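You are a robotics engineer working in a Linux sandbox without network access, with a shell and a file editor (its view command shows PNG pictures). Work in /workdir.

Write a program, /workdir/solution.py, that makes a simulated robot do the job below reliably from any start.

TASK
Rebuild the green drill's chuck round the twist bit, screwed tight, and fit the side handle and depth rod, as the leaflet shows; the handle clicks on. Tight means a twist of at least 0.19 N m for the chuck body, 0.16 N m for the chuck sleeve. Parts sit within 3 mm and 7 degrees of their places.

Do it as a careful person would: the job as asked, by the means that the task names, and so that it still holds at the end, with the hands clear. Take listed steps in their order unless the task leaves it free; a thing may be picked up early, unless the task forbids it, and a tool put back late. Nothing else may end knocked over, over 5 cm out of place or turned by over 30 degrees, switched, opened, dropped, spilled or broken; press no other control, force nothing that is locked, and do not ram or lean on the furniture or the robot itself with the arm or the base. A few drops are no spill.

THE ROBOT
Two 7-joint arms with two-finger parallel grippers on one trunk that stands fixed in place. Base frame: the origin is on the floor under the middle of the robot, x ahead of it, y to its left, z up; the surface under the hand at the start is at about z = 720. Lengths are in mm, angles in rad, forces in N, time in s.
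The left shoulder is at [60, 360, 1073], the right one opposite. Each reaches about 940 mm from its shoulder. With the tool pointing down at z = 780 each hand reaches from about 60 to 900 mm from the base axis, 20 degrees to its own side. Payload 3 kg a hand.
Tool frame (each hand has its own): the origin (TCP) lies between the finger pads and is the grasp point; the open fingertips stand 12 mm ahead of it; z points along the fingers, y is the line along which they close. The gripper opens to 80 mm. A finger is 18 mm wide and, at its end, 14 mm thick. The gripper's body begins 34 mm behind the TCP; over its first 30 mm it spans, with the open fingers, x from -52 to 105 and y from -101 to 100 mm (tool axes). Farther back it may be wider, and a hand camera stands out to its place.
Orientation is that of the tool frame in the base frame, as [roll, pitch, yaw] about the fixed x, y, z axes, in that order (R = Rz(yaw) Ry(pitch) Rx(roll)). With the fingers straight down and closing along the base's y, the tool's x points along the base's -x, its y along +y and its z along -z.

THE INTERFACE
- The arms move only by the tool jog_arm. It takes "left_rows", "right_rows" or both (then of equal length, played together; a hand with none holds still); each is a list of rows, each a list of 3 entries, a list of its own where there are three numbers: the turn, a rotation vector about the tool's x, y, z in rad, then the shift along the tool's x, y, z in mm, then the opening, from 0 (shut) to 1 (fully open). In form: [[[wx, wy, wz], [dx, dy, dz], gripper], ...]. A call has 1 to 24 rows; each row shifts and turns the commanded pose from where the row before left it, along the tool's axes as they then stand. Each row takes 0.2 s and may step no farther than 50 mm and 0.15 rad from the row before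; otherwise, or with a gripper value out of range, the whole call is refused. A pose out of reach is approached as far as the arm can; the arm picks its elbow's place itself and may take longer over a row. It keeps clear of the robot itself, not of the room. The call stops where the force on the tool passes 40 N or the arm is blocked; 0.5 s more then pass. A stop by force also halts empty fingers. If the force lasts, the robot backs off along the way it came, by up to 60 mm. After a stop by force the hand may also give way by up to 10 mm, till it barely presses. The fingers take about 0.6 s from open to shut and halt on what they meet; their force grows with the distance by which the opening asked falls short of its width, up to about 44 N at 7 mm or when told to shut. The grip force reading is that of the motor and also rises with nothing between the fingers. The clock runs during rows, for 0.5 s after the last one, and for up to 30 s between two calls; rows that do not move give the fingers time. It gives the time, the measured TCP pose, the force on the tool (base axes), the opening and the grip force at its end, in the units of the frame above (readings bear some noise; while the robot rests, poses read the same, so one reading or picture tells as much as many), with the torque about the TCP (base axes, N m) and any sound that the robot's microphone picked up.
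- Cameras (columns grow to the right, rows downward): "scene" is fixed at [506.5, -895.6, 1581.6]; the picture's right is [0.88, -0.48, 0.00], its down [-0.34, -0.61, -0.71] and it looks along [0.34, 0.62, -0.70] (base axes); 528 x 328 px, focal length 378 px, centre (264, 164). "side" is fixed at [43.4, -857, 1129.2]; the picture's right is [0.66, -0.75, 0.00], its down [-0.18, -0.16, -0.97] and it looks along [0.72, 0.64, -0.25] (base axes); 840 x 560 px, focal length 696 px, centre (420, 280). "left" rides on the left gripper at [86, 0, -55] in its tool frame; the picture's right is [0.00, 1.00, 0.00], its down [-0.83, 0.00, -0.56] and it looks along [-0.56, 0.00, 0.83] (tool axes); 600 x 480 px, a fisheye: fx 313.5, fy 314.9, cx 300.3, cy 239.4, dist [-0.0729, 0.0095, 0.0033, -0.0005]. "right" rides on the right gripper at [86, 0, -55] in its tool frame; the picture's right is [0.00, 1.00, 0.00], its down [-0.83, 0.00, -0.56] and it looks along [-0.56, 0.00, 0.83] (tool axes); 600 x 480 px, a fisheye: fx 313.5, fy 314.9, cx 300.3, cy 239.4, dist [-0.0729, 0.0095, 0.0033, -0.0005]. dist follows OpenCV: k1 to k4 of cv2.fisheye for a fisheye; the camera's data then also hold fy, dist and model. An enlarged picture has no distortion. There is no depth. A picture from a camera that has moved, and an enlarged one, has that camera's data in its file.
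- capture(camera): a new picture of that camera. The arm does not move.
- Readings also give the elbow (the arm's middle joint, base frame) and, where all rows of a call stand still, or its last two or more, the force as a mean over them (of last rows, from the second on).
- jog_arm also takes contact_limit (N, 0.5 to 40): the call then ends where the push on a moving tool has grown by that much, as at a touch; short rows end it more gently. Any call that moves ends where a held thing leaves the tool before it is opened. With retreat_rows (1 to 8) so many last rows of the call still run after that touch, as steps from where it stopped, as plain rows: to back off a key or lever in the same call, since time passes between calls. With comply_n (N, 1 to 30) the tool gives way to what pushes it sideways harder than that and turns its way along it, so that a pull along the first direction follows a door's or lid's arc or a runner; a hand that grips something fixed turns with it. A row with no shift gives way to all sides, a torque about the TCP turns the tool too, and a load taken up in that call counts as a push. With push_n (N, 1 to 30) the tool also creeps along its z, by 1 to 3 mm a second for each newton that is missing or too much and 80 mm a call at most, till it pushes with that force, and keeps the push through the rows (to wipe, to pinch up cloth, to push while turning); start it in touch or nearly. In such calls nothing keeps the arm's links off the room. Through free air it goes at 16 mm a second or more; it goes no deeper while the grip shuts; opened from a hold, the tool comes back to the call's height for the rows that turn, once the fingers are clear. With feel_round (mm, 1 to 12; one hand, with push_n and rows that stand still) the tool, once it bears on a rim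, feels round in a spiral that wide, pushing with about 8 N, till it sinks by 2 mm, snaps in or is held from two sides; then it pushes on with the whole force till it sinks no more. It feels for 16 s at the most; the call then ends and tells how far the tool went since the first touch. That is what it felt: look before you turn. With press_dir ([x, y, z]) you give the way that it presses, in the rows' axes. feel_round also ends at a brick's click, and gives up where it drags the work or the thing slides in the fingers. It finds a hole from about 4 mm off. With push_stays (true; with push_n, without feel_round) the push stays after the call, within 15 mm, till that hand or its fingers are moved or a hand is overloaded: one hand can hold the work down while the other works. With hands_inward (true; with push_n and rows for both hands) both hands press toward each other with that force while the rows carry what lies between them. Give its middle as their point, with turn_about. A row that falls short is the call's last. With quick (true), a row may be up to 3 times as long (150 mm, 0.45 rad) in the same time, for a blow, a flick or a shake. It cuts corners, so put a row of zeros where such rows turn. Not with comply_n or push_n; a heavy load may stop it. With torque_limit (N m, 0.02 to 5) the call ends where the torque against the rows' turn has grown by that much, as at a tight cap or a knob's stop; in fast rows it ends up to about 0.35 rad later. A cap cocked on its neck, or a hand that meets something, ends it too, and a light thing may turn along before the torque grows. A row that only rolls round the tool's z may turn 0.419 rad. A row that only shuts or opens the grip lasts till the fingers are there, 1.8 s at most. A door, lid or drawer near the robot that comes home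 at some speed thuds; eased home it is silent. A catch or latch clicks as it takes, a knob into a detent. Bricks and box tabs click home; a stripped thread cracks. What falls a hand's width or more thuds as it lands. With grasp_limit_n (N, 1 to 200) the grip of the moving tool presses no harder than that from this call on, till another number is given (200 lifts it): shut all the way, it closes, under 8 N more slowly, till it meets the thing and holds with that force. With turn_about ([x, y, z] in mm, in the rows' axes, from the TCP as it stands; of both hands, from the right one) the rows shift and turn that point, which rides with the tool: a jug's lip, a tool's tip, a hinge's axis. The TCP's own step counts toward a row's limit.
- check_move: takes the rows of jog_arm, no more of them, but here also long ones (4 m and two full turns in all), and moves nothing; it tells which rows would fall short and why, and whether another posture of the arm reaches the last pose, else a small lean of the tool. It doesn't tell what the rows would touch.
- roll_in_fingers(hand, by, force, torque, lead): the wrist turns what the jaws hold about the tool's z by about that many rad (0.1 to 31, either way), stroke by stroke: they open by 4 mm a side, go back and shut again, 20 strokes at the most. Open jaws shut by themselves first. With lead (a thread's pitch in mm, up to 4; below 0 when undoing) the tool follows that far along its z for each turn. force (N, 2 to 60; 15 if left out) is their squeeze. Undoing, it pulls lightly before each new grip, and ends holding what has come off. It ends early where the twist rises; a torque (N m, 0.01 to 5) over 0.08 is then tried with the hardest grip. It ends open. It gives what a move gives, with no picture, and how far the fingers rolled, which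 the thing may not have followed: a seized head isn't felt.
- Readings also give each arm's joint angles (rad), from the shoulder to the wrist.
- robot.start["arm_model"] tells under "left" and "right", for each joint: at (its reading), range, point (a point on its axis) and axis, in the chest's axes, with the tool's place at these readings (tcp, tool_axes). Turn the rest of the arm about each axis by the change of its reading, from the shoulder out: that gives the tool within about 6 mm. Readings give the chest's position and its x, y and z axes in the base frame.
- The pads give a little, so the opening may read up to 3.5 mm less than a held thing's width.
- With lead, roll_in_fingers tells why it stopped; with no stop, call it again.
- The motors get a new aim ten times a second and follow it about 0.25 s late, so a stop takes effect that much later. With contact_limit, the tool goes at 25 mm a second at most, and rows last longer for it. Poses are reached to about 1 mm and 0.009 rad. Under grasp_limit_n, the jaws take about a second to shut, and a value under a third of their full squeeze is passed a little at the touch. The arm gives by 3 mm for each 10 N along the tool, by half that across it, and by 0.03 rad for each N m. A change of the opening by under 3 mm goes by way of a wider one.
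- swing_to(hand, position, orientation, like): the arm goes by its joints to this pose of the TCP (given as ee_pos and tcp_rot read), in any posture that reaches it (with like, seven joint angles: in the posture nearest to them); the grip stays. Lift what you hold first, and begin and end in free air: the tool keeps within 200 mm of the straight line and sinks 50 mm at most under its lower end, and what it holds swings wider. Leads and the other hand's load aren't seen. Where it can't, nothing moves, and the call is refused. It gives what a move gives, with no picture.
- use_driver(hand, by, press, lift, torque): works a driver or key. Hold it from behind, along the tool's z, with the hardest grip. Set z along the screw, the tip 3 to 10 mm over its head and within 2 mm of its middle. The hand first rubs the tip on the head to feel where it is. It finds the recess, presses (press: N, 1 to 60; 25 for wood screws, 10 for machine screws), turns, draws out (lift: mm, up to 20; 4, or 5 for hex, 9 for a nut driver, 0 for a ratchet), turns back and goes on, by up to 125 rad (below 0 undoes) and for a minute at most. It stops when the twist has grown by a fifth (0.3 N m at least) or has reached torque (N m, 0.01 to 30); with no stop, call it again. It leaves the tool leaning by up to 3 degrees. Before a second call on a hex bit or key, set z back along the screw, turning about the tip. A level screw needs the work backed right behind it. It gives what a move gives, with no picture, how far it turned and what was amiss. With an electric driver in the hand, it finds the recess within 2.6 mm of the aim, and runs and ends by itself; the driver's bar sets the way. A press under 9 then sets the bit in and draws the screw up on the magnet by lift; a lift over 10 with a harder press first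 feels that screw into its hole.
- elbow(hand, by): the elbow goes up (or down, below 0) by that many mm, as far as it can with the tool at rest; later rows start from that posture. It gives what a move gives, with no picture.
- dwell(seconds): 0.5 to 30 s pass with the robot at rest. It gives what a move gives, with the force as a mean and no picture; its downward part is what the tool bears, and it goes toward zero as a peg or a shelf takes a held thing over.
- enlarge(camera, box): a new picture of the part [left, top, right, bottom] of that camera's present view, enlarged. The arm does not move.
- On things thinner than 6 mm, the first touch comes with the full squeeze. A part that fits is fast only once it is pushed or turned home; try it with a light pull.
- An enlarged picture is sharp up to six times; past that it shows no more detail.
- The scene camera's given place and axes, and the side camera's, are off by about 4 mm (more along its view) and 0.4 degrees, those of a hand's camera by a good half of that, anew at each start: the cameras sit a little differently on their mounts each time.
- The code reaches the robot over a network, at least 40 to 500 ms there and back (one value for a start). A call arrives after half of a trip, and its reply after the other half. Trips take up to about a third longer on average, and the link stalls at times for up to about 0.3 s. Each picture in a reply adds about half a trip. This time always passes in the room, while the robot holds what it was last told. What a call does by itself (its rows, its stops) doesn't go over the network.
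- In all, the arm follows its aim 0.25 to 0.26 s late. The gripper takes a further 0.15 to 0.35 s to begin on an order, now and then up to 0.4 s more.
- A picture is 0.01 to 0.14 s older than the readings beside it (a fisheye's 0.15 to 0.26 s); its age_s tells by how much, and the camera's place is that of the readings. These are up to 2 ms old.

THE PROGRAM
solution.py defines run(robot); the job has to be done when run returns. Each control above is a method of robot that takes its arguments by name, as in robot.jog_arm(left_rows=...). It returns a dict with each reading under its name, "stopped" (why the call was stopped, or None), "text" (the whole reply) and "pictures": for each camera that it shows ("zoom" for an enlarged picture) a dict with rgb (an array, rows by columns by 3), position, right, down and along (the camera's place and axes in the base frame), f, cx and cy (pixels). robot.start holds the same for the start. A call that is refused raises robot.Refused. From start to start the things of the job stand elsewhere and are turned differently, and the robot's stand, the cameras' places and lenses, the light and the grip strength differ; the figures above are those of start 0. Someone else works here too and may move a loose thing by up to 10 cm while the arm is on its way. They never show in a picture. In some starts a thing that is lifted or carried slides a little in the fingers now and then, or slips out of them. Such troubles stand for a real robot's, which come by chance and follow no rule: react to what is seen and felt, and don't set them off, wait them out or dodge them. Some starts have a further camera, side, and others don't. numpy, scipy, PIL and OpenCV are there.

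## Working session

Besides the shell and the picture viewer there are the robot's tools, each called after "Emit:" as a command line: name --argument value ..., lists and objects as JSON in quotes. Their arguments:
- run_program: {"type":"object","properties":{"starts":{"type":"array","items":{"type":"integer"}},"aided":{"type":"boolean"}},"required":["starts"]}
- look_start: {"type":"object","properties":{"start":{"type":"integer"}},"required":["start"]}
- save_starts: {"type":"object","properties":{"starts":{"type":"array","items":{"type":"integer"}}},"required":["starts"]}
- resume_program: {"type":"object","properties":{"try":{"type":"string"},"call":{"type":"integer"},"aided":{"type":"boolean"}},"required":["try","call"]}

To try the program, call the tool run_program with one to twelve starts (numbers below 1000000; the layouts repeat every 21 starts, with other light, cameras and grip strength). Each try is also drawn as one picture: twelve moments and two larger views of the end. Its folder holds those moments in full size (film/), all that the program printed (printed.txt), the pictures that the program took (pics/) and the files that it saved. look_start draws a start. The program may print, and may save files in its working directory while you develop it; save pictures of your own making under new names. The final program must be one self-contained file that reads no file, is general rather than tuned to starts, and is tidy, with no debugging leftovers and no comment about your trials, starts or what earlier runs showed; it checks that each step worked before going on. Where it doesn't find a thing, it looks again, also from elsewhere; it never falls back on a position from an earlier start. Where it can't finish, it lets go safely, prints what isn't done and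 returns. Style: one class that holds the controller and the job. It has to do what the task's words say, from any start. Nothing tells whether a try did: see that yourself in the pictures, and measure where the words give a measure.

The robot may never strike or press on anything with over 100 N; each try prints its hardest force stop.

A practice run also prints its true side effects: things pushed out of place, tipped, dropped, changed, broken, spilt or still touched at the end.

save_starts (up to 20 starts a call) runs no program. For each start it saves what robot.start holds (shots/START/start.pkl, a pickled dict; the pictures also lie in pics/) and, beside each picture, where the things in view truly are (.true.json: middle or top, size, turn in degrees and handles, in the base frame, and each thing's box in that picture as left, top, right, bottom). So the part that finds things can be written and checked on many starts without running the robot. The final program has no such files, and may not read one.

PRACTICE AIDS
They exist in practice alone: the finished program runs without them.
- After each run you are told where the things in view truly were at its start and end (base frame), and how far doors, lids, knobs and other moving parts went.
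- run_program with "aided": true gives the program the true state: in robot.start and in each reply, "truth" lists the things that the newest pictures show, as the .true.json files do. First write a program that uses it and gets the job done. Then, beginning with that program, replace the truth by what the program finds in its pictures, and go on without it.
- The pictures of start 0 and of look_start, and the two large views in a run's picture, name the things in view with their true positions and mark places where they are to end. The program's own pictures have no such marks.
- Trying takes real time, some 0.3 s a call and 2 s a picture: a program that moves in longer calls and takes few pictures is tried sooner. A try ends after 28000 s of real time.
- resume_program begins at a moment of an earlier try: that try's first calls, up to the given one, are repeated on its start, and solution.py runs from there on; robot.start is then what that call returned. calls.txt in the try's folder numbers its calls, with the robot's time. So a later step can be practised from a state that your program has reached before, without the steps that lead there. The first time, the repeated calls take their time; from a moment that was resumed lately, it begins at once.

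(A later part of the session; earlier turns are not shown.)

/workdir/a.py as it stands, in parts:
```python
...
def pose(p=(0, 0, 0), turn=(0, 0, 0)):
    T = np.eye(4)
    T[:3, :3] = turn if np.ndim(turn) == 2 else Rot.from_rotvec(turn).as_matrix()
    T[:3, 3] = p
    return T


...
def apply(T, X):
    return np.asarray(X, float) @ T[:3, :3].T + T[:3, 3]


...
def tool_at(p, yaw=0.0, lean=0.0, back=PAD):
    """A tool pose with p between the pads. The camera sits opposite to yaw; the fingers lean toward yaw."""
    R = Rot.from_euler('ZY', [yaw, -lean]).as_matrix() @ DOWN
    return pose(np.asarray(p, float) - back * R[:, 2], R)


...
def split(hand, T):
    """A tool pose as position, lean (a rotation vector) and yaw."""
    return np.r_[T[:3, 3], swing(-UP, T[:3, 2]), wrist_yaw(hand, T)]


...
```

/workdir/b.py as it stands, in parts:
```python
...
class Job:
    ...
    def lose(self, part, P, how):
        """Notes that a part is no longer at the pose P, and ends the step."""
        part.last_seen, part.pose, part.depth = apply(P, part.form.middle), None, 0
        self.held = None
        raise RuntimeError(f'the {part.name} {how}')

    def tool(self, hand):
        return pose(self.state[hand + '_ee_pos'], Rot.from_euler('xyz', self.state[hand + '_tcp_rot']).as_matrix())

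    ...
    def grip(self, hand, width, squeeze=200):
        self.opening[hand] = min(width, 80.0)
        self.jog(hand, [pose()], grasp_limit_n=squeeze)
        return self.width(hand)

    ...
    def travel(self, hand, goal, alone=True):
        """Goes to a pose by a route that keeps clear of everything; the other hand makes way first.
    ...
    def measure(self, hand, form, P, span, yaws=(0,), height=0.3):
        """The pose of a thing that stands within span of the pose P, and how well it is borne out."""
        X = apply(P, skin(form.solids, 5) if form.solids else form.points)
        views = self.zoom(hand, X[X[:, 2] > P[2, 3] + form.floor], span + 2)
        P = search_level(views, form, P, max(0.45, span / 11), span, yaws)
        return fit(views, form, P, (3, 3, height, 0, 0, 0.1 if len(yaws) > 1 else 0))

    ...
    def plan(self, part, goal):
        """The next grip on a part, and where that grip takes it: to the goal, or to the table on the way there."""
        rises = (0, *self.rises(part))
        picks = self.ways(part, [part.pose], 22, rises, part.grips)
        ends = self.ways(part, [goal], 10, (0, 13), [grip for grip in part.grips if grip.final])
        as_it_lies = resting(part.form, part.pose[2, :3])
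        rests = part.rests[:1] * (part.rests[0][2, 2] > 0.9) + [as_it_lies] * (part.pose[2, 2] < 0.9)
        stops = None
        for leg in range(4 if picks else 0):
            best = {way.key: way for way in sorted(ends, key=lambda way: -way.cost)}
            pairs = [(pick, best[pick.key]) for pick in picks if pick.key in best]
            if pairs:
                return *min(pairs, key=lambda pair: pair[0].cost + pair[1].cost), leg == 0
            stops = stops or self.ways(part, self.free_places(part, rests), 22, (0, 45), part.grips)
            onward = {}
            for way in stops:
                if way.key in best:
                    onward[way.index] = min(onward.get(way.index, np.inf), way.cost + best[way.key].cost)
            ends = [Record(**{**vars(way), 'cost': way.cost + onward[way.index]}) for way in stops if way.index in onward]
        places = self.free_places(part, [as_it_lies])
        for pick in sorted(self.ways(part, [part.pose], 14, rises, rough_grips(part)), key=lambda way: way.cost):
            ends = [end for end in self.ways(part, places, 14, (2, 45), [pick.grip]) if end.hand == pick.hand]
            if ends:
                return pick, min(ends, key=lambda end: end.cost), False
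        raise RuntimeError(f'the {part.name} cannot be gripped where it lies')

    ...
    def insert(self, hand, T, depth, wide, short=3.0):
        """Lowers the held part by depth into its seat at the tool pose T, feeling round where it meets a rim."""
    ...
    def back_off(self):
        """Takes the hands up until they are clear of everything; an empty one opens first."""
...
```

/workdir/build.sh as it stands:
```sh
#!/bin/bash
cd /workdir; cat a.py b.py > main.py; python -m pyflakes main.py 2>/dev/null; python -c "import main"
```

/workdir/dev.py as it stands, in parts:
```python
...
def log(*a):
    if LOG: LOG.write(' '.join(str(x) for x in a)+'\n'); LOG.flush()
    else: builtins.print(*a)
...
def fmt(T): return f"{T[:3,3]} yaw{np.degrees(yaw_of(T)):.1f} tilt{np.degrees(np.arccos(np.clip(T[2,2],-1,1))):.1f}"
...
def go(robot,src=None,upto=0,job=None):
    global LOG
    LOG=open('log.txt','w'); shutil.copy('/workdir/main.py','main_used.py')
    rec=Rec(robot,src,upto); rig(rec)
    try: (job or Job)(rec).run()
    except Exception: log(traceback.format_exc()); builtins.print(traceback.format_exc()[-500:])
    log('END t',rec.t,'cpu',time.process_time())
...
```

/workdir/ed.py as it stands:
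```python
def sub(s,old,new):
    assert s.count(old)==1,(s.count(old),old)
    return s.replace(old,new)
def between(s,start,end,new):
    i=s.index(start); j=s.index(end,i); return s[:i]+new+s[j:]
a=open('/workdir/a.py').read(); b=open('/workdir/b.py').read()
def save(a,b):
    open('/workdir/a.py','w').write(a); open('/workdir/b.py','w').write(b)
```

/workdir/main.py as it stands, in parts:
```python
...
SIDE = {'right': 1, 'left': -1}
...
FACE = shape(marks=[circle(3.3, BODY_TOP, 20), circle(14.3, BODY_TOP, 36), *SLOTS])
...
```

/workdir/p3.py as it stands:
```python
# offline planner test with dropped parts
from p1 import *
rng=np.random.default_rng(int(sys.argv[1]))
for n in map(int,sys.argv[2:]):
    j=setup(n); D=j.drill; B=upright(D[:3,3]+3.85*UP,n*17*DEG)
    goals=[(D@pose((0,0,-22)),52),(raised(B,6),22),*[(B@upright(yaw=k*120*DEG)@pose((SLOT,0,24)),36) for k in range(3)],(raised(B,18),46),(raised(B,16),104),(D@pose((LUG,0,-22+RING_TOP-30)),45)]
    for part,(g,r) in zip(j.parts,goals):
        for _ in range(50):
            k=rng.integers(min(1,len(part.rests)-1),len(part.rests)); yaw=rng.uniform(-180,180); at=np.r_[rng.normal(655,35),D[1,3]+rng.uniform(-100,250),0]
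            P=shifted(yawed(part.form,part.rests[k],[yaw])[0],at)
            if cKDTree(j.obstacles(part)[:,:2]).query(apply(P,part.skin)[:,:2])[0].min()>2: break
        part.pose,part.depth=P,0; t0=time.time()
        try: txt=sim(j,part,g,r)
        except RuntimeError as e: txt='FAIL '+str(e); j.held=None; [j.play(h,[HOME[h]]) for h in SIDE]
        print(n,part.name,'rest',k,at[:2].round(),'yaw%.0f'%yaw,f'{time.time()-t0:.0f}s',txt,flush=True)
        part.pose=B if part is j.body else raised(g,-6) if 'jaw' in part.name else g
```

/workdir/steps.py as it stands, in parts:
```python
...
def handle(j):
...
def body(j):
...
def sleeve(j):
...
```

```bash
cd /workdir && cat > /tmp/e.py <<'E'
import sys; sys.path.insert(0,'/workdir')
from ed import *
b=sub(b,"        rests = part.rests[:1] * (part.rests[0][2, 2] > 0.9) + [as_it_lies] * (part.pose[2, 2] < 0.9)\n","        rests = [rest for rest in part.rests if rest[2, 2] > 0.9] + ([as_it_lies] if part.pose[2, 2] < 0.9 else [])\n")
save(a,b)
E
python /tmp/e.py && ./build.sh && (timeout 550 python -W ignore p3.py 2 4 7 > tmp/p3b.txt 2>&1 &) ; timeout 550 python -W ignore p3.py 1 0 2 2>&1; sleep 30; cat tmp/p3b.txt
```

```text
0 side handle rest 0 [656. -42.] yaw-170 2s  r1(-10>70 c0.7,0.6 r13)
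0 chuck body rest 1 [ 649. -124.] yaw-61 14s  r9(20>-9 c1.3,1.3 r11) r5(90>30 c0.6,2.3 r9) l1(-150>0 c1.2,0.6 r10)
0 chuck jaw rest 1 [ 645. -159.] yaw-132 23s  r22(48>30 c1.1,5.0 r13) l16(-150>-90 c1.5,2.5 r10) r4(-0>-0 c0.4,0.8 r11)
0 chuck jaw rest 2 [ 655. -132.] yaw-86 33s  l48(-60>-4 c1.5,1.3 r13) r26(-30>60 c1.0,5.0 r13) l24(60>-90 c1.5,2.5 r11) r8(-0>-60 c0.4,0.8 r12)
0 chuck jaw rest 2 [560.  24.] yaw173 27s  r30(-7>30 c1.0,5.0 r13) l24(-150>-90 c1.5,2.4 r11) r8(-0>60 c0.4,0.8 r12)
0 twist bit rest 0 [ 640. -174.] yaw15 7s  r5(15>50 c1.0,1.3 r8)
0 chuck sleeve rest 1 [ 651. -189.] yaw169 4s  l0(-11>-180 c0.9,0.9 r8)
0 depth rod rest 0 [642. -15.] yaw44 10s  r5(44>80 c1.1,1.2 r8)
2 side handle rest 0 [661.  -6.] yaw-15 6s  r0(165>90 c0.9,0.6 r13)
2 chuck body rest 1 [ 631. -139.] yaw127 5s  r1(127>-16 c1.2,0.6 r10)
2 chuck jaw rest 2 [652. -51.] yaw122 16s  r24(122>60 c1.5,2.6 r11) r4(-30>34 c0.5,0.8 r11)
2 chuck jaw rest 4 [676.   9.] yaw-127 18s  r47(53>150 c1.2,2.5 r8) r8(-30>-26 c0.5,0.7 r12)
2 chuck jaw rest 4 [626.  51.] yaw103 17s  l47(-77>-150 c1.2,2.6 r8) r8(30>94 c0.5,0.8 r5)
2 twist bit rest 0 [686.  69.] yaw-111 6s  l3(-111>-6 c1.5,0.4 r8)
2 chuck sleeve rest 1 [654. -65.] yaw130 3s  l0(-50>-176 c1.0,0.9 r10)
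2 depth rod rest 0 [657.  -4.] yaw-81 9s  r5(-81>80 c1.5,1.2 r8)
4 side handle rest 0 [637. 105.] yaw-86 3s  r1(74>70 c0.8,0.6 r13)
4 chuck body rest 1 [718.  75.] yaw-147 3s  l1(-147>-2 c1.2,0.6 r10)
4 chuck jaw rest 4 [665.  50.] yaw-160 19s  l40(-160>-120 c1.5,2.1 r10) r4(60>68 c0.5,0.9 r10)
4 chuck jaw rest 1 [644. -29.] yaw22 31s  r18(22>60 c1.0,5.1 r13) l16(60>-90 c1.4,2.6 r10) r8(180>8 c0.6,0.7 r12)
4 chuck jaw rest 3 [652. 159.] yaw-28 27s  l34(-28>60 c1.0,5.2 r13) l32(60>0 c1.4,2.6 r9) r4(-0>-52 c0.4,0.8 r9)
4 twist bit rest 0 [ 659. -114.] yaw66 19s  r11(60>-6 c1.2,1.0 r6) r5(-0>58 c1.0,1.3 r8)
4 chuck sleeve rest 1 [662. 132.] yaw-55 10s  l5(-55>-90 c0.5,2.2 r7) r0(90>-82 c0.9,0.8 r10)
4 depth rod rest 0 [620. 143.] yaw99 8s  l2(99>10 c1.3,0.7 r9)
7 side handle rest 0 [598. -92.] yaw-10 6s  l4(-10>-90 c1.0,0.7 r9)
7 chuck body rest 1 [684. 180.] yaw-142 5s  l1(-142>-1 c1.2,0.6 r7)
7 chuck jaw rest 3 [680.  96.] yaw65 30s  l38(-115>-60 c1.1,5.1 r11) r32(120>90 c1.5,2.5 r9) l8(-90>-61 c0.5,0.7 r10)
7 chuck jaw rest 2 [685. 172.] yaw6 28s  l26(6>60 c1.0,5.1 r13) l24(60>-90 c1.4,2.5 r11) r8(-0>59 c0.4,0.8 r12)
7 chuck jaw rest 2 [664.  85.] yaw-22 25s  r26(-22>120 c1.1,5.1 r13) r24(120>90 c1.5,2.5 r11) r4(-0>-1 c0.4,0.8 r11)
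7 twist bit rest 0 [617. 112.] yaw119 5s  r4(119>69 c1.3,0.8 r8)
7 chuck sleeve rest 1 [647. -54.] yaw-58 9s  r7(40>8 c1.3,1.2 r9) r0(90>-81 c0.9,0.8 r10)
```

```bash
cd /workdir && cat > e2.py <<'E'
# dev: the real job with induced drops
from dev import *
import dev, os
class Droppy(Job):
    p=.55; skip_screw=True; most=2
    def __init__(s,r):
        super().__init__(r); s.t_drop=None; s.rng=np.random.default_rng(); s.count={}
    def take(s,part,*a):
        super().take(part,*a); n=s.count.get(id(part),0)
        s.t_drop=s.state['time']+s.rng.uniform(1.0,11) if s.rng.random()<s.p and n<s.most else None
    def call(s,control,**kw):
        h=s.held
        if h and s.t_drop and 'push_n' not in kw and 'grasp_limit_n' not in kw:
            key=h.hand+'_rows'; left=s.t_drop-s.state['time']; rows=kw.get(key)
            if left<0 or rows and left<.2*len(rows):
                w=min(1,(h.grip.width+6)/80); k=max(0,int(left/.2))
                if not rows: kw={key:[[[0]*3,[0]*3,w]]*2}
                else:
                    rows=rows+[[[0]*3,[0]*3,0]]*4; kw={**kw,key:(rows[:k]+[[r[0],r[1],w] for r in rows[k:k+4]])[:24]}
                s.t_drop=None; s.held=None; s.opening[h.hand]=80*w; s.count[id(h.part)]=s.count.get(id(h.part),0)+1
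                super().call('jog_arm',**kw); P=s.tool(h.hand)@h.hold
                dev.log('DROP',h.part.name,fmt(P),'last_leg',h.last_leg)
                s.lose(h.part,P,'slipped (induced)')
        return super().call(control,**kw)
    def truth(s,part):
        nm=part.name.split()[1]
        return [(t['centre'],t['yaw'],t['tilt'],t['foot_top_z']) for t in getattr(s.robot,'last_truth',[]) if nm in t['name']]
    def locate(s,part):
        t0=s.state['time']; s.call('capture',camera='scene'); dev.log('TRUTH',part.name,'heard',s.heard,'last',part.last_seen,s.truth(part))
        super().locate(part)
        dev.log('FOUND',part.name,apply(part.pose,part.form.middle),'up',part.pose[2,:3],'axis',part.pose[:3,2],s.truth(part),'t%.0f'%(s.state['time']-t0))
    def attempt(s,step,*parts):
        s.troubles=[]
        for _ in range(7):
            try:
                if s.troubles: s.back_off()
                for part in parts:
                    if part.pose is None and not s.held: s.locate(part)
                step(*parts); return None
            except (RuntimeError,s.robot.Refused) as e:
                t=str(e); main.print('Trouble:',t); s.troubles.append(t)
                if 'nowhere' in t or 'cannot be' in t or 'slipped' not in t and s.troubles.count(t)==2: break
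        dev.log('GIVEUP',step.__name__,t)
        if s.held:
            try: s.back_off(); h=s.held.hand; s.travel(h,tool_at((600,-560*SIDE[h],790))); s.held=None; s.grip(h,80)
            except RuntimeError: s.held=None
        return t
    def run(s):
        if s.attempt(s.survey): return
        if s.attempt(s.fit_handle,s.handle): s.handle.pose=None
        ok=not s.attempt(s.set_body,s.body)
        if not ok: return
        if s.skip_screw: s.body.pose=s.measure('right' if s.tool('right')[0,3]>600 else 'left',FACE,s.body.pose,1.5,range(0,120,4),height=.7)[0]
        elif s.attempt(s.screw_body,s.body): return
        for j in s.jaws: s.attempt(s.fit_jaw,j)
        s.attempt(s.fit_bit,s.bit)
        if not s.attempt(s.set_sleeve,s.sleeve):
            if not s.skip_screw: s.attempt(s.screw_sleeve,s.sleeve)
        else: s.sleeve.pose=None
        if s.handle.pose is not None and s.sleeve.pose is not None: s.attempt(s.fit_rod,s.rod)
        s.attempt(s.finish)
E
cat > solution.py <<'E'
import sys; sys.path.insert(0,'/workdir')
import dev, e2
def run(robot):
    dev.go(robot,job=e2.Droppy)
E
python -c "import e2"
```

```text
(no output)
```

Emit:
run_program --starts '[0,1,2,3,7,13]' --aided true

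```text
start 0: the program ran to its end; ended at 1971 s after 690 calls; force stops 0; side effects: none; picture: runs/019_start0/film.png
truly, at the start (base frame, mm): chuck jaw middle [775.0, 181.0, 761.0], turned -90.0 degrees; chuck jaw middle [775.0, 131.0, 761.0], turned -90.0 degrees; chuck jaw middle [775.0, 81.0, 761.0], turned -90.0 degrees; lacing twist bit middle [825.0, 130.0, 772.0], turned -90.0 degrees; depth rod middle [825.0, 70.0, 787.0], turned -90.0 degrees; side handle middle [673.0, -37.0, 735.0], turned -134.0 degrees; chuck body middle [820.0, -442.0, 736.0], turned 166.0 degrees; chuck sleeve middle [703.0, -510.0, 738.0], turned -21.0 degrees
truly, at the end (base frame, mm): chuck jaw middle [782.0, -121.0, 983.0], turned 76.0 degrees; chuck jaw middle [772.0, -132.0, 983.0], turned -163.0 degrees; chuck jaw middle [786.0, -136.0, 983.0], turned -43.0 degrees; lacing twist bit middle [825.0, 130.0, 772.0], turned -90.0 degrees; depth rod middle [781.0, -169.0, 969.0], turned -79.0 degrees; side handle middle [779.0, -85.0, 933.0], turned -89.0 degrees; chuck body middle [780.0, -130.0, 966.0], turned -163.0 degrees; chuck sleeve middle [780.0, -130.0, 983.0], turned 175.0 degrees
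#65 t=119.3 Trouble: the chuck body slipped (induced)
#86 t=170.3 Trouble: the chuck body slipped (induced)
#149 t=306.0 Trouble: the chuck jaw slipped (induced)
#170 t=376.4 Trouble: the chuck jaw slipped (induced)
#291 t=890.6 Trouble: the chuck jaw slipped (induced)
#313 t=960.9 Trouble: the chuck jaw slipped (induced)
#342 t=1042.6 Trouble: the chuck jaw had to be moved into the open
#419 t=1239.2 Trouble: the chuck jaw slipped (induced)
#460 t=1354.3 Trouble: the chuck jaw slipped (induced)
#537 t=1559.3 Trouble: the twist bit slipped (induced)
#618 t=0 Trouble: the twist bit cannot be gripped where it lies
#627 t=1818.4 Trouble: the chuck sleeve slipped (induced)

start 1: the program ran to its end; ended at 1446 s after 463 calls; force stops 0; side effects: none; picture: runs/019_start1/film.png
truly, at the start (base frame, mm): chuck jaw middle [775.0, 281.0, 761.0], turned -90.0 degrees; chuck jaw middle [775.0, 231.0, 761.0], turned -90.0 degrees; chuck jaw middle [775.0, 181.0, 761.0], turned -90.0 degrees; lacing twist bit middle [825.0, 230.0, 772.0], turned -90.0 degrees; depth rod middle [825.0, 170.0, 787.0], turned -90.0 degrees; side handle middle [691.0, 372.0, 735.0], turned 16.0 degrees; chuck body middle [725.0, -301.0, 736.0], turned 74.0 degrees; chuck sleeve middle [637.0, -168.0, 738.0], turned -172.0 degrees
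truly, at the end (base frame, mm): chuck jaw middle [788.0, -28.0, 983.0], turned 12.0 degrees; chuck jaw middle [642.0, 245.0, 723.0], turned -173.0 degrees; chuck jaw middle [778.0, -38.0, 983.0], turned -106.0 degrees; lacing twist bit middle [656.0, 220.0, 723.0], turned 96.0 degrees; depth rod middle [825.0, 170.0, 787.0], turned -90.0 degrees; side handle middle [690.0, 372.0, 735.0], turned 16.0 degrees; chuck body middle [780.0, -30.0, 966.0], turned 13.0 degrees; chuck sleeve middle [780.0, -30.0, 983.0], turned -169.0 degrees
#39 t=64.6 Trouble: the side handle does not come between the fingers
#58 t=102.7 Trouble: the side handle does not come between the fingers
#73 t=129.7 Trouble: the chuck body slipped (induced)
#96 t=175.8 Trouble: the chuck body slipped (induced)
#160 t=322.7 Trouble: the chuck jaw slipped out of the fingers
#182 t=397.1 Trouble: the chuck jaw does not come between the fingers
#203 t=471.1 Trouble: the chuck jaw does not come between the fingers
#230 t=538.2 Trouble: the chuck jaw slipped (induced)
#347 t=0 Trouble: the chuck jaw is nowhere to be seen
#355 t=1200.6 Trouble: the twist bit slipped (induced)
#438 t=0 Trouble: the twist bit is nowhere to be seen

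start 2: the program ran to its end; ended at 1649 s after 488 calls; force stops 0; side effects: dr bit on the floor; picture: runs/019_start2/film.png
truly, at the start (base frame, mm): chuck jaw middle [775.0, 181.0, 761.0], turned -90.0 degrees; chuck jaw middle [775.0, 131.0, 761.0], turned -90.0 degrees; chuck jaw middle [775.0, 81.0, 761.0], turned -90.0 degrees; lacing twist bit middle [825.0, 130.0, 772.0], turned -90.0 degrees; depth rod middle [825.0, 70.0, 787.0], turned -90.0 degrees; side handle middle [656.0, -32.0, 735.0], turned -60.0 degrees; chuck body middle [663.0, -268.0, 736.0], turned 67.0 degrees; chuck sleeve middle [787.0, -377.0, 738.0], turned -50.0 degrees
truly, at the end (base frame, mm): chuck jaw middle [786.0, -124.0, 983.0], turned 49.0 degrees; chuck jaw middle [869.0, -219.0, 725.0], turned 138.0 degrees; chuck jaw middle [638.0, 10.0, 723.0], turned -42.0 degrees; lacing twist bit middle [-470.0, 556.0, 3.0], turned 90.0 degrees; depth rod middle [779.0, -170.0, 969.0], turned -79.0 degrees; side handle middle [781.0, -85.0, 933.0], turned -91.0 degrees; chuck body middle [780.0, -130.0, 966.0], turned 49.0 degrees; chuck sleeve middle [780.0, -130.0, 983.0], turned -32.0 degrees
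#33 t=0 Trouble: the side handle is not where it was
#131 t=298.2 Trouble: the chuck jaw slipped (induced)
#156 t=379.3 Trouble: the chuck jaw slipped (induced)
#251 t=0 Trouble: the chuck jaw is nowhere to be seen
#261 t=920.4 Trouble: the chuck jaw slipped (induced)
#303 t=1097.6 Trouble: the chuck jaw slipped (induced)
#316 t=0 Trouble: the chuck jaw cannot be gripped where it lies
#323 t=1178.4 Trouble: the twist bit slipped (induced)
#352 t=1246.1 Trouble: the twist bit slipped (induced)
#394 t=1375.5 Trouble: the twist bit does not go in
#412 t=1454.6 Trouble: the twist bit does not go in
#440 t=1540.7 Trouble: the chuck sleeve does not go in

start 3: the program ran to its end; ended at 618 s after 242 calls; force stops 0; side effects: none; picture: runs/019_start3/film.png
truly, at the start (base frame, mm): chuck jaw middle [775.0, 181.0, 761.0], turned -90.0 degrees; chuck jaw middle [775.0, 131.0, 761.0], turned -90.0 degrees; chuck jaw middle [775.0, 81.0, 761.0], turned -90.0 degrees; lacing twist bit middle [825.0, 130.0, 772.0], turned -90.0 degrees; depth rod middle [825.0, 70.0, 787.0], turned -90.0 degrees; side handle middle [669.0, 132.0, 735.0], turned 122.0 degrees; chuck body middle [656.0, -159.0, 736.0], turned -32.0 degrees; chuck sleeve middle [650.0, -300.0, 738.0], turned -43.0 degrees; spare burr middle [825.0, 190.0, 756.0], turned -90.0 degrees
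truly, at the end (base frame, mm): chuck jaw middle [775.0, 181.0, 761.0], turned -90.0 degrees; chuck jaw middle [775.0, 131.0, 761.0], turned -90.0 degrees; chuck jaw middle [775.0, 81.0, 761.0], turned -90.0 degrees; lacing twist bit middle [825.0, 130.0, 772.0], turned -90.0 degrees; depth rod middle [825.0, 70.0, 787.0], turned -90.0 degrees; side handle middle [652.0, -76.0, 753.0], turned -92.0 degrees; chuck body middle [656.0, -159.0, 736.0], turned -32.0 degrees; chuck sleeve middle [650.0, -300.0, 738.0], turned -43.0 degrees; spare burr middle [825.0, 190.0, 756.0], turned -90.0 degrees; drill leaflet middle [978.0, -406.0, 853.0], turned -90.0 degrees
#44 t=86.0 Trouble: the side handle slipped (induced)
#155 t=0 Trouble: the side handle is nowhere to be seen
#159 t=0 Trouble: the chuck body is not where it was
#242 t=0 Trouble: the chuck body is nowhere to be seen

start 7: the program ran to its end; ended at 1412 s after 508 calls; force stops 0; side effects: none; picture: runs/019_start7/film.png
truly, at the start (base frame, mm): chuck jaw middle [775.0, 281.0, 761.0], turned -90.0 degrees; chuck jaw middle [775.0, 231.0, 761.0], turned -90.0 degrees; chuck jaw middle [775.0, 181.0, 761.0], turned -90.0 degrees; lacing twist bit middle [825.0, 230.0, 772.0], turned -90.0 degrees; depth rod middle [825.0, 170.0, 787.0], turned -90.0 degrees; side handle middle [710.0, 183.0, 735.0], turned -86.0 degrees; chuck body middle [782.0, -368.0, 736.0], turned -106.0 degrees; chuck sleeve middle [666.0, -340.0, 738.0], turned 73.0 degrees; spare burr middle [825.0, 290.0, 756.0], turned -90.0 degrees
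truly, at the end (base frame, mm): chuck jaw middle [788.0, -27.0, 983.0], turned 16.0 degrees; chuck jaw middle [774.0, -24.0, 983.0], turned 131.0 degrees; chuck jaw middle [618.0, -16.0, 725.0], turned 150.0 degrees; lacing twist bit middle [780.0, -30.0, 1014.0], turned -36.0 degrees; depth rod middle [825.0, 170.0, 787.0], turned -90.0 degrees; side handle middle [649.0, 141.0, 734.0], turned 61.0 degrees; chuck body middle [780.0, -30.0, 966.0], turned -105.0 degrees; chuck sleeve middle [780.0, -30.0, 983.0], turned 68.0 degrees
#40 t=81.2 Trouble: the side handle slipped out of the fingers
#86 t=178.4 Trouble: the side handle slipped (induced)
#175 t=0 Trouble: the side handle is nowhere to be seen
#279 t=685.7 Trouble: the chuck jaw slipped (induced)
#299 t=756.5 Trouble: the chuck jaw slipped out of the fingers
#321 t=836.3 Trouble: the chuck jaw slipped (induced)
#334 t=0 Trouble: the chuck jaw cannot be gripped where it lies
#375 t=991.3 Trouble: the chuck sleeve slipped (induced)
#400 t=1055.3 Trouble: the chuck sleeve slipped (induced)
#507 t=0 Trouble: the chuck sleeve is nowhere to be seen

start 13: the program ran to its end; ended at 855 s after 324 calls; force stops 0; side effects: none; picture: runs/019_start13/film.png
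truly, at the start (base frame, mm): chuck jaw middle [775.0, 231.0, 761.0], turned -90.0 degrees; chuck jaw middle [775.0, 181.0, 761.0], turned -90.0 degrees; chuck jaw middle [775.0, 131.0, 761.0], turned -90.0 degrees; lacing twist bit middle [825.0, 180.0, 772.0], turned -90.0 degrees; depth rod middle [825.0, 120.0, 787.0], turned -90.0 degrees; side handle middle [660.0, 17.0, 735.0], turned 107.0 degrees; chuck body middle [631.0, -243.0, 736.0], turned -27.0 degrees; chuck sleeve middle [757.0, -411.0, 738.0], turned -129.0 degrees; spare burr middle [825.0, 240.0, 756.0], turned -90.0 degrees
truly, at the end (base frame, mm): chuck jaw middle [684.0, -109.0, 723.0], turned -10.0 degrees; chuck jaw middle [773.0, -84.0, 983.0], turned -149.0 degrees; chuck jaw middle [787.0, -84.0, 983.0], turned -29.0 degrees; lacing twist bit middle [781.0, -79.0, 1014.0], turned -38.0 degrees; depth rod middle [780.0, -120.0, 969.0], turned -19.0 degrees; side handle middle [780.0, -35.0, 933.0], turned -90.0 degrees; chuck body middle [780.0, -80.0, 966.0], turned -29.0 degrees; chuck sleeve middle [780.0, -80.0, 983.0], turned 85.0 degrees
#80 t=163.4 Trouble: the chuck jaw slipped (induced)
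#103 t=239.7 Trouble: the chuck jaw slipped (induced)
#114 t=0 Trouble: the chuck jaw cannot be gripped where it lies
#154 t=384.1 Trouble: the chuck jaw slipped (induced)
#188 t=0 Trouble: the chuck jaw is not where it was
#259 t=684.1 Trouble: the chuck sleeve slipped (induced)
```

```bash
cd /workdir; for r in runs/019_*; do echo == $r; grep -h "^DROP\|^TRUTH\|^FOUND\|^GIVEUP\|>>>" $r/log.txt | grep -v "induced" | cut -c1-250; done
```

```text
== runs/019_start0
DROP chuck body [ 726.34 -442.2   764.53] yaw-0.2 tilt0.2 last_leg True
TRUTH chuck body heard  last [ 726.31 -442.26  781.03] [([803.0, -440.0, 736.0], 166.0, 0, [720.0, 753.0])]
FOUND chuck body [ 802.49 -440.26  736.85] up [-0. -0.  1.] axis [0. 0. 1.] [([803.0, -440.0, 736.0], 166.0, 0, [720.0, 753.0])] t18
DROP chuck body [ 686.69 -130.75 1006.66] yaw-10.0 tilt0.5 last_leg True
TRUTH chuck body heard thud last [ 686.67 -130.62 1023.16] [([652.0, -125.0, 736.0], 177.0, 0, [720.0, 753.0])]
FOUND chuck body [ 651.69 -125.02  736.98] up [0. 0. 1.] axis [-0. -0.  1.] [([652.0, -125.0, 736.0], 177.0, 0, [720.0, 753.0])] t19
DROP chuck jaw [650.9  -42.41 885.62] yaw32.0 tilt1.8 last_leg True
TRUTH chuck jaw heard  last [649.59 -43.15 901.58] [([646.0, -8.0, 736.0], 13.0, 0, [720.0, 752.0]), ([775.0, 131.0, 761.0], -90.0, 0, [745.0, 777.0]), ([775.0, 81.0, 761.0], -90.0, 0, [745.0, 777.0])]
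FOUND chuck jaw [646.4   -8.88 735.98] up [-0.   -0.01  1.  ] axis [0.   0.01 1.  ] [([646.0, -8.0, 736.0], 13.0, 0, [720.0, 752.0]), ([775.0, 131.0, 761.0], -90.0, 0, [745.0, 777.0]), ([775.0, 81.0, 761.0], -90.0, 0, [745.0, 777.0])] t20
DROP chuck jaw [ 654.48 -120.13 1050.09] yaw75.8 tilt0.3 last_leg True
TRUTH chuck jaw heard thud last [ 654.15 -121.07 1066.1 ] [([652.0, -114.0, 736.0], 69.0, 0, [720.0, 752.0]), ([775.0, 131.0, 761.0], -90.0, 0, [745.0, 777.0]), ([775.0, 81.0, 761.0], -90.0, 0, [745.0, 777.0])]
FOUND chuck jaw [ 652.1  -114.44  735.81] up [ 0. -0.  1.] axis [-0. -0.  1.] [([652.0, -114.0, 736.0], 69.0, 0, [720.0, 752.0]), ([775.0, 131.0, 761.0], -90.0, 0, [745.0, 777.0]), ([775.0, 81.0, 761.0], -90.0, 0, [745.0, 777.0])] t383
DROP chuck jaw [648.48  77.03 789.93] yaw22.5 tilt0.2 last_leg False
TRUTH chuck jaw heard  last [647.51  76.63 805.92] [([782.0, -122.0, 983.0], 75.0, 0, [967.0, 999.0]), ([629.0, 86.0, 725.0], -1.0, 83, [718.0, 732.0]), ([775.0, 81.0, 761.0], -90.0, 0, [745.0, 777.0])]
FOUND chuck jaw [629.33  86.24 725.25] up [ 0.99 -0.    0.13] axis [-0.99  0.01  0.13] [([782.0, -122.0, 983.0], 75.0, 0, [967.0, 999.0]), ([629.0, 86.0, 725.0], -1.0, 83, [718.0, 732.0]), ([775.0, 81.0, 761.0], -90.0, 0, [745.0, 777.0])] t19
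DROP chuck jaw [646.3   81.8  770.43] yaw-34.0 tilt82.2 last_leg False
TRUTH chuck jaw heard  last [630.36  83.1  771.61] [([782.0, -122.0, 983.0], 75.0, 0, [967.0, 999.0]), ([630.0, 87.0, 725.0], -1.0, 83, [718.0, 732.0]), ([775.0, 81.0, 761.0], -90.0, 0, [745.0, 777.0])]
FOUND chuck jaw [630.19  86.56 724.8 ] up [ 0.99 -0.01  0.14] axis [-0.99  0.01  0.14] [([782.0, -122.0, 983.0], 75.0, 0, [967.0, 999.0]), ([630.0, 87.0, 725.0], -1.0, 83, [718.0, 732.0]), ([775.0, 81.0, 761.0], -90.0, 0, [745.0, 777.0])] t20
>>> 342 Trouble: the chuck jaw had to be moved into the open
TRUTH chuck jaw heard  last [647.41  15.99 724.99] [([782.0, -122.0, 983.0], 75.0, 0, [967.0, 999.0]), ([648.0, 16.0, 725.0], 1.0, 83, [718.0, 732.0]), ([775.0, 81.0, 761.0], -90.0, 0, [745.0, 777.0])]
FOUND chuck jaw [647.44  16.15 724.72] up [0.99 0.   0.14] axis [-0.99 -0.03  0.14] [([782.0, -122.0, 983.0], 75.0, 0, [967.0, 999.0]), ([648.0, 16.0, 725.0], 1.0, 83, [718.0, 732.0]), ([775.0, 81.0, 761.0], -90.0, 0, [745.0, 777.0])] t26
DROP chuck jaw [648.76 -27.12 933.98] yaw-56.9 tilt0.2 last_leg True
TRUTH chuck jaw heard thud last [648.19 -26.23 949.98] [([782.0, -122.0, 983.0], 75.0, 0, [967.0, 999.0]), ([772.0, -132.0, 983.0], -164.0, 0, [967.0, 999.0]), ([636.0, 30.0, 725.0], -63.0, 83, [718.0, 732.0])]
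FOUND chuck jaw [636.41  30.93 724.93] up [ 0.99 -0.    0.13] axis [-0.45  0.88  0.13] [([782.0, -122.0, 983.0], 75.0, 0, [967.0, 999.0]), ([772.0, -132.0, 983.0], -164.0, 0, [967.0, 999.0]), ([636.0, 30.0, 725.0], -63.0, 83, [718.0, 732.0])] t24
DROP chuck jaw [651.39 -72.43 930.22] yaw-100.7 tilt2.3 last_leg True
TRUTH chuck jaw heard thud last [651.62 -70.79 946.17] [([782.0, -122.0, 983.0], 75.0, 0, [967.0, 999.0]), ([772.0, -132.0, 983.0], -164.0, 0, [967.0, 999.0]), ([640.0, -76.0, 725.0], 67.0, 90, [720.0, 730.0])]
FOUND chuck jaw [639.79 -76.66 724.89] up [-1.  0. -0.] axis [-0.39 -0.92 -0.  ] [([782.0, -122.0, 983.0], 75.0, 0, [967.0, 999.0]), ([772.0, -132.0, 983.0], -164.0, 0, [967.0, 999.0]), ([640.0, -76.0, 725.0], 67.0, 90, [720.0, 730.0])] t18
DROP twist bit [826.22 131.13 758.24] yaw-49.8 tilt0.2 last_leg True
TRUTH twist bit heard  last [826.08 131.2  804.73] [([825.0, 130.0, 772.0], -90.0, 0, [726.0, 819.0])]
FOUND twist bit [ 721.16 -272.4   723.31] up [1. 0. 0.] axis [-0. -1.  0.] [([825.0, 130.0, 772.0], -90.0, 0, [726.0, 819.0])] t222
>>> 618 Trouble: the twist bit cannot be gripped where it lies
GIVEUP fit_bit the twist bit cannot be gripped where it lies
DROP chuck sleeve [ 701.58 -510.93  763.71] yaw69.9 tilt0.1 last_leg True
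TRUTH chuck sleeve heard  last [ 701.59 -510.95  781.71] [([702.0, -511.0, 738.0], -21.0, 0, [720.0, 756.0])]
FOUND chuck sleeve [ 701.96 -510.58  737.78] up [ 0. -0.  1.] axis [-0.  0.  1.] [([702.0, -511.0, 738.0], -21.0, 0, [720.0, 756.0])] t21
== runs/019_start1
>>> 39 Trouble: the side handle does not come between the fingers
TRUTH side handle heard  last [691.47 372.11 734.3 ] [([691.0, 372.0, 735.0], 16.0, 0, [720.0, 750.0])]
FOUND side handle [690.66 371.89 734.61] up [0. 0. 1.] axis [-0. -0.  1.] [([691.0, 372.0, 735.0], 16.0, 0, [720.0, 750.0])] t17
>>> 58 Trouble: the side handle does not come between the fingers
GIVEUP fit_handle the side handle does not come between the fingers
DROP chuck body [ 664.63  -30.45 1014.65] yaw0.5 tilt0.3 last_leg True
TRUTH chuck body heard thud last [ 664.67  -30.39 1031.15] [([655.0, -37.0, 736.0], 65.0, 0, [720.0, 753.0])]
FOUND chuck body [655.05 -36.85 736.38] up [-0.  0.  1.] axis [ 0. -0.  1.] [([655.0, -37.0, 736.0], 65.0, 0, [720.0, 753.0])] t13
DROP chuck body [780.02 -29.47 960.93] yaw-60.2 tilt0.3 last_leg True
TRUTH chuck body heard thud last [780.04 -29.39 977.43] [([701.0, 48.0, 736.0], 13.0, 0, [720.0, 753.0])]
FOUND chuck body [700.57  48.48 736.57] up [-0. -0.  1.] axis [0. 0. 1.] [([701.0, 48.0, 736.0], 13.0, 0, [720.0, 753.0])] t22
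>>> 160 Trouble: the chuck jaw slipped out of the fingers
TRUTH chuck jaw heard thud last [652.82 193.79 821.48] [([788.0, -28.0, 983.0], 12.0, 0, [967.0, 999.0]), ([642.0, 244.0, 723.0], -173.0, 90, [720.0, 726.0]), ([775.0, 181.0, 761.0], -90.0, 0, [745.0, 777.0])]
FOUND chuck jaw [642.27 245.31 722.81] up [ 0.    1.   -0.01] axis [-0.09  1.   -0.01] [([788.0, -28.0, 983.0], 12.0, 0, [967.0, 999.0]), ([642.0, 244.0, 723.0], -173.0, 90, [720.0, 726.0]), ([775.0, 181.0, 761.0], -90.0, 0, [745.0, 777.0])] t25
>>> 182 Trouble: the chuck jaw does not come between the fingers
TRUTH chuck jaw heard thud last [642.26 244.03 722.85] [([788.0, -28.0, 983.0], 12.0, 0, [967.0, 999.0]), ([642.0, 244.0, 723.0], -173.0, 90, [720.0, 726.0]), ([775.0, 181.0, 761.0], -90.0, 0, [745.0, 777.0])]
FOUND chuck jaw [642.19 245.59 723.07] up [ 0.    1.   -0.01] axis [-0.09  1.   -0.01] [([788.0, -28.0, 983.0], 12.0, 0, [967.0, 999.0]), ([642.0, 244.0, 723.0], -173.0, 90, [720.0, 726.0]), ([775.0, 181.0, 761.0], -90.0, 0, [745.0, 777.0])] t25
>>> 203 Trouble: the chuck jaw does not come between the fingers
GIVEUP fit_jaw the chuck jaw does not come between the fingers
DROP chuck jaw [776.96 -38.51 986.77] yaw-106.2 tilt0.3 last_leg True
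TRUTH chuck jaw heard  last [ 777.23  -37.48 1002.77] [([788.0, -28.0, 983.0], 12.0, 0, [967.0, 999.0]), ([642.0, 244.0, 723.0], -173.0, 90, [720.0, 726.0]), ([778.0, -38.0, 983.0], -106.0, 0, [967.0, 999.0])]
>>> 347 Trouble: the chuck jaw is nowhere to be seen
GIVEUP fit_jaw the chuck jaw is nowhere to be seen
DROP twist bit [654.18 228.76 811.48] yaw-59.5 tilt0.3 last_leg True
TRUTH twist bit heard  last [653.97 228.7  857.98] [([656.0, 220.0, 723.0], 96.0, 90, [720.0, 726.0])]
>>> 438 Trouble: the twist bit is nowhere to be seen
GIVEUP fit_bit the twist bit is nowhere to be seen
== runs/019_start13
DROP chuck jaw [650.8   69.22 765.44] yaw-0.0 tilt0.1 last_leg False
TRUTH chuck jaw heard  last [649.82  69.21 781.44] [([650.0, 72.0, 736.0], -1.0, 0, [720.0, 752.0]), ([775.0, 181.0, 761.0], -90.0, 0, [745.0, 777.0]), ([775.0, 131.0, 761.0], -90.0, 0, [745.0, 777.0])]
FOUND chuck jaw [649.97  72.55 736.18] up [-0. -0.  1.] axis [0. 0. 1.] [([650.0, 72.0, 736.0], -1.0, 0, [720.0, 752.0]), ([775.0, 181.0, 761.0], -90.0, 0, [745.0, 777.0]), ([775.0, 131.0, 761.0], -90.0, 0, [745.0, 777.0])] t19
DROP chuck jaw [ 777.46  -71.09 1008.08] yaw93.2 tilt0.1 last_leg True
TRUTH chuck jaw heard  last [ 777.5   -72.12 1024.08] [([771.0, -72.0, 998.0], 93.0, 0, [982.0, 1014.0]), ([775.0, 181.0, 761.0], -90.0, 0, [745.0, 777.0]), ([775.0, 131.0, 761.0], -90.0, 0, [745.0, 777.0])]
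FOUND chuck jaw [ 684.22 -108.46  722.53] up [0. 1. 0.] axis [-0.18 -0.98  0.  ] [([684.0, -109.0, 723.0], -10.0, 90, [720.0, 726.0]), ([775.0, 181.0, 761.0], -90.0, 0, [745.0, 777.0]), ([775.0, 131.0, 761.0], -90.0, 0, [745.0, 777.0])] t21
>>> 114 Trouble: the chuck jaw cannot be gripped where it lies
GIVEUP fit_jaw the chuck jaw cannot be gripped where it lies
DROP chuck jaw [651.91  90.11 767.02] yaw-51.0 tilt1.5 last_leg False
TRUTH chuck jaw heard  last [651.63  91.13 783.02] [([684.0, -109.0, 723.0], -10.0, 90, [720.0, 726.0]), ([772.0, -84.0, 983.0], -149.0, 0, [967.0, 999.0]), ([630.0, 115.0, 723.0], -118.0, 90, [720.0, 726.0])]
FOUND chuck jaw [630.31 114.71 723.11] up [ 0.  1. -0.] axis [-0.89  0.46 -0.  ] [([684.0, -109.0, 723.0], -10.0, 90, [720.0, 726.0]), ([772.0, -84.0, 983.0], -149.0, 0, [967.0, 999.0]), ([630.0, 115.0, 723.0], -118.0, 90, [720.0, 726.0])] t20
>>> 188 Trouble: the chuck jaw is not where it was
TRUTH chuck jaw heard  last [649.99  69.62 736.  ] [([684.0, -109.0, 723.0], -10.0, 90, [720.0, 726.0]), ([772.0, -84.0, 983.0], -149.0, 0, [967.0, 999.0]), ([649.0, 70.0, 736.0], 94.0, 0, [720.0, 752.0])]
FOUND chuck jaw [649.06  69.52 735.56] up [-0.  0.  1.] axis [0. 0. 1.] [([684.0, -109.0, 723.0], -10.0, 90, [720.0, 726.0]), ([772.0, -84.0, 983.0], -149.0, 0, [967.0, 999.0]), ([649.0, 70.0, 736.0], 94.0, 0, [720.0, 752.0])] t30
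DROP chuck sleeve [ 665.58 -411.51  765.65] yaw100.5 tilt0.3 last_leg True
TRUTH chuck sleeve heard  last [ 665.49 -411.55  783.65] [([745.0, -411.0, 738.0], -129.0, 0, [720.0, 756.0])]
FOUND chuck sleeve [ 744.75 -410.63  737.92] up [0. 0. 1.] axis [-0. -0.  1.] [([745.0, -411.0, 738.0], -129.0, 0, [720.0, 756.0])] t23
== runs/019_start2
>>> 33 Trouble: the side handle is not where it was
TRUTH side handle heard  last [655.94 -31.57 734.95] [([635.0, -111.0, 735.0], -42.0, 0, [720.0, 750.0])]
FOUND side handle [ 635.12 -110.09  734.6 ] up [ 0. -0.  1.] axis [0. 0. 1.] [([635.0, -111.0, 735.0], -42.0, 0, [720.0, 750.0])] t20
DROP chuck jaw [651.42  21.34 765.22] yaw-179.5 tilt0.3 last_leg False
TRUTH chuck jaw heard  last [652.35  21.29 781.22] [([783.0, -122.0, 983.0], 68.0, 0, [967.0, 999.0]), ([653.0, 22.0, 736.0], -180.0, 0, [720.0, 752.0]), ([775.0, 81.0, 761.0], -90.0, 0, [745.0, 777.0])]
FOUND chuck jaw [652.95  21.85 735.28] up [-0.01  0.    1.  ] axis [-0.01  0.    1.  ] [([783.0, -122.0, 983.0], 68.0, 0, [967.0, 999.0]), ([653.0, 22.0, 736.0], -180.0, 0, [720.0, 752.0]), ([775.0, 81.0, 761.0], -90.0, 0, [745.0, 777.0])] t22
DROP chuck jaw [ 769.98 -131.34  986.27] yaw-172.1 tilt0.3 last_leg True
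TRUTH chuck jaw heard  last [ 771.03 -131.16 1002.27] [([783.0, -122.0, 983.0], 68.0, 0, [967.0, 999.0]), ([784.0, -133.0, 985.0], -98.0, 90, [982.0, 988.0]), ([775.0, 81.0, 761.0], -90.0, 0, [745.0, 777.0])]
>>> 251 Trouble: the chuck jaw is nowhere to be seen
GIVEUP fit_jaw the chuck jaw is nowhere to be seen
DROP chuck jaw [652.98  21.05 718.  ] yaw-60.2 tilt0.2 last_leg False
TRUTH chuck jaw heard  last [652.54  21.89 734.  ] [([783.0, -122.0, 983.0], 68.0, 0, [967.0, 999.0]), ([784.0, -133.0, 985.0], -98.0, 90, [982.0, 988.0]), ([652.0, 22.0, 736.0], -61.0, 0, [720.0, 752.0])]
FOUND chuck jaw [612.07  57.   723.23] up [ 0. -1. -0.] axis [-0.78  0.63 -0.  ] [([783.0, -122.0, 983.0], 68.0, 0, [967.0, 999.0]), ([784.0, -133.0, 985.0], -98.0, 90, [982.0, 988.0]), ([612.0, 57.0, 723.0], 51.0, 90, [720.0, 726.0])] t110
DROP chuck jaw [652.52  21.   764.  ] yaw-58.1 tilt3.1 last_leg False
TRUTH chuck jaw heard  last [651.72  22.68 779.92] [([783.0, -122.0, 983.0], 68.0, 0, [967.0, 999.0]), ([784.0, -133.0, 985.0], -98.0, 90, [982.0, 988.0]), ([638.0, 10.0, 723.0], -42.0, 90, [720.0, 726.0])]
FOUND chuck jaw [638.36   9.56 722.57] up [0.   1.   0.01] axis [-0.67 -0.75  0.01] [([783.0, -122.0, 983.0], 68.0, 0, [967.0, 999.0]), ([784.0, -133.0, 985.0], -98.0, 90, [982.0, 988.0]), ([638.0, 10.0, 723.0], -42.0, 90, [720.0, 726.0])] t31
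>>> 316 Trouble: the chuck jaw cannot be gripped where it lies
GIVEUP fit_jaw the chuck jaw cannot be gripped where it lies
DROP twist bit [ 655.32 -128.5  1013.42] yaw-22.1 tilt0.2 last_leg True
TRUTH twist bit heard thud last [ 655.48 -128.59 1059.92] [([677.0, -179.0, 723.0], 24.0, 90, [720.0, 726.0])]
FOUND twist bit [ 676.73 -179.98  722.86] up [ 1.  0. -0.] axis [-0.41  0.91 -0.  ] [([677.0, -179.0, 723.0], 24.0, 90, [720.0, 726.0])] t33
DROP twist bit [652.17 107.7  723.12] yaw68.5 tilt90.2 last_leg False
TRUTH twist bit heard  last [628.98 148.   722.93] [([638.0, 157.0, 723.0], 56.0, 90, [719.0, 727.0])]
FOUND twist bit [637.69 157.06 723.09] up [ 1. -0. -0.] axis [ 0.82 -0.57 -0.  ] [([638.0, 157.0, 723.0], 56.0, 90, [719.0, 727.0])] t22
>>> 394 Trouble: the twist bit does not go in
>>> 412 Trouble: the twist bit does not go in
GIVEUP fit_bit the twist bit does not go in
>>> 440 Trouble: the chuck sleeve does not go in
== runs/019_start3
DROP side handle [ 654.54 -127.67 1016.08] yaw-91.0 tilt0.2 last_leg True
TRUTH side handle heard thud last [ 655.33  -82.38 1030.88] [([652.0, -76.0, 753.0], -92.0, 17, [714.0, 793.0])]
>>> 155 Trouble: the side handle is nowhere to be seen
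GIVEUP fit_handle the side handle is nowhere to be seen
>>> 159 Trouble: the chuck body is not where it was
TRUTH chuck body heard thud last [ 656.54 -158.9   736.51] [([656.0, -159.0, 736.0], -32.0, 0, [720.0, 753.0])]
>>> 242 Trouble: the chuck body is nowhere to be seen
GIVEUP set_body the chuck body is nowhere to be seen
== runs/019_start7
>>> 40 Trouble: the side handle slipped out of the fingers
TRUTH side handle heard  last [710.19 183.72 781.02] [([703.0, 183.0, 735.0], -87.0, 0, [720.0, 750.0])]
FOUND side handle [702.93 183.45 734.47] up [ 0. -0.  1.] axis [0. 0. 1.] [([703.0, 183.0, 735.0], -87.0, 0, [720.0, 750.0])] t20
DROP side handle [779.37 -29.42 945.5 ] yaw-90.1 tilt0.2 last_leg True
TRUTH side handle heard thud, thud last [779.47  15.86 960.33] [([649.0, 141.0, 734.0], 61.0, 165, [712.0, 756.0])]
>>> 175 Trouble: the side handle is nowhere to be seen
GIVEUP fit_handle the side handle is nowhere to be seen
DROP chuck jaw [653.67  -2.87 764.18] yaw178.8 tilt0.4 last_leg True
TRUTH chuck jaw heard  last [654.76  -2.83 780.18] [([788.0, -27.0, 983.0], 16.0, 0, [967.0, 999.0]), ([774.0, -24.0, 983.0], 131.0, 0, [967.0, 999.0]), ([655.0, -3.0, 736.0], 178.0, 0, [720.0, 752.0])]
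FOUND chuck jaw [655.43  -2.84 735.72] up [-0. -0.  1.] axis [-0. -0.  1.] [([788.0, -27.0, 983.0], 16.0, 0, [967.0, 999.0]), ([774.0, -24.0, 983.0], 131.0, 0, [967.0, 999.0]), ([655.0, -3.0, 736.0], 178.0, 0, [720.0, 752.0])] t19
>>> 299 Trouble: the chuck jaw slipped out of the fingers
TRUTH chuck jaw heard thud last [ 778.96  -37.32 1024.48] [([788.0, -27.0, 983.0], 16.0, 0, [967.0, 999.0]), ([774.0, -24.0, 983.0], 131.0, 0, [967.0, 999.0]), ([678.0, -40.0, 736.0], -105.0, 0, [720.0, 752.0])]
FOUND chuck jaw [678.   -40.12 735.82] up [-0.01  0.    1.  ] axis [-0.   -0.01  1.  ] [([788.0, -27.0, 983.0], 16.0, 0, [967.0, 999.0]), ([774.0, -24.0, 983.0], 131.0, 0, [967.0, 999.0]), ([678.0, -40.0, 736.0], -105.0, 0, [720.0, 752.0])] t22
DROP chuck jaw [599.75  -4.39 765.91] yaw150.3 tilt0.1 last_leg False
TRUTH chuck jaw heard  last [600.59  -4.9  781.91] [([788.0, -27.0, 983.0], 16.0, 0, [967.0, 999.0]), ([774.0, -24.0, 983.0], 131.0, 0, [967.0, 999.0]), ([618.0, -16.0, 725.0], 150.0, 83, [718.0, 732.0])]
FOUND chuck jaw [617.78 -15.66 724.45] up [ 0.99 -0.01  0.13] axis [ 0.86 -0.49  0.13] [([788.0, -27.0, 983.0], 16.0, 0, [967.0, 999.0]), ([774.0, -24.0, 983.0], 131.0, 0, [967.0, 999.0]), ([618.0, -16.0, 725.0], 150.0, 83, [718.0, 732.0])] t30
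>>> 334 Trouble: the chuck jaw cannot be gripped where it lies
GIVEUP fit_jaw the chuck jaw cannot be gripped where it lies
DROP chuck sleeve [ 656.88  -58.1  1080.53] yaw-83.3 tilt0.6 last_leg True
TRUTH chuck sleeve heard thud last [ 656.9   -57.9  1098.53] [([663.0, -104.0, 738.0], 53.0, 0, [720.0, 756.0])]
FOUND chuck sleeve [ 662.63 -103.96  737.68] up [0. 0. 1.] axis [-0. -0.  1.] [([663.0, -104.0, 738.0], 53.0, 0, [720.0, 756.0])] t22
DROP chuck sleeve [ 780.25  -29.62 1064.95] yaw-145.5 tilt0.2 last_leg True
TRUTH chuck sleeve heard  last [ 780.25  -29.67 1082.94] [([780.0, -30.0, 983.0], 68.0, 0, [965.0, 1001.0])]
>>> 507 Trouble: the chuck sleeve is nowhere to be seen
GIVEUP set_sleeve the chuck sleeve is nowhere to be seen
```

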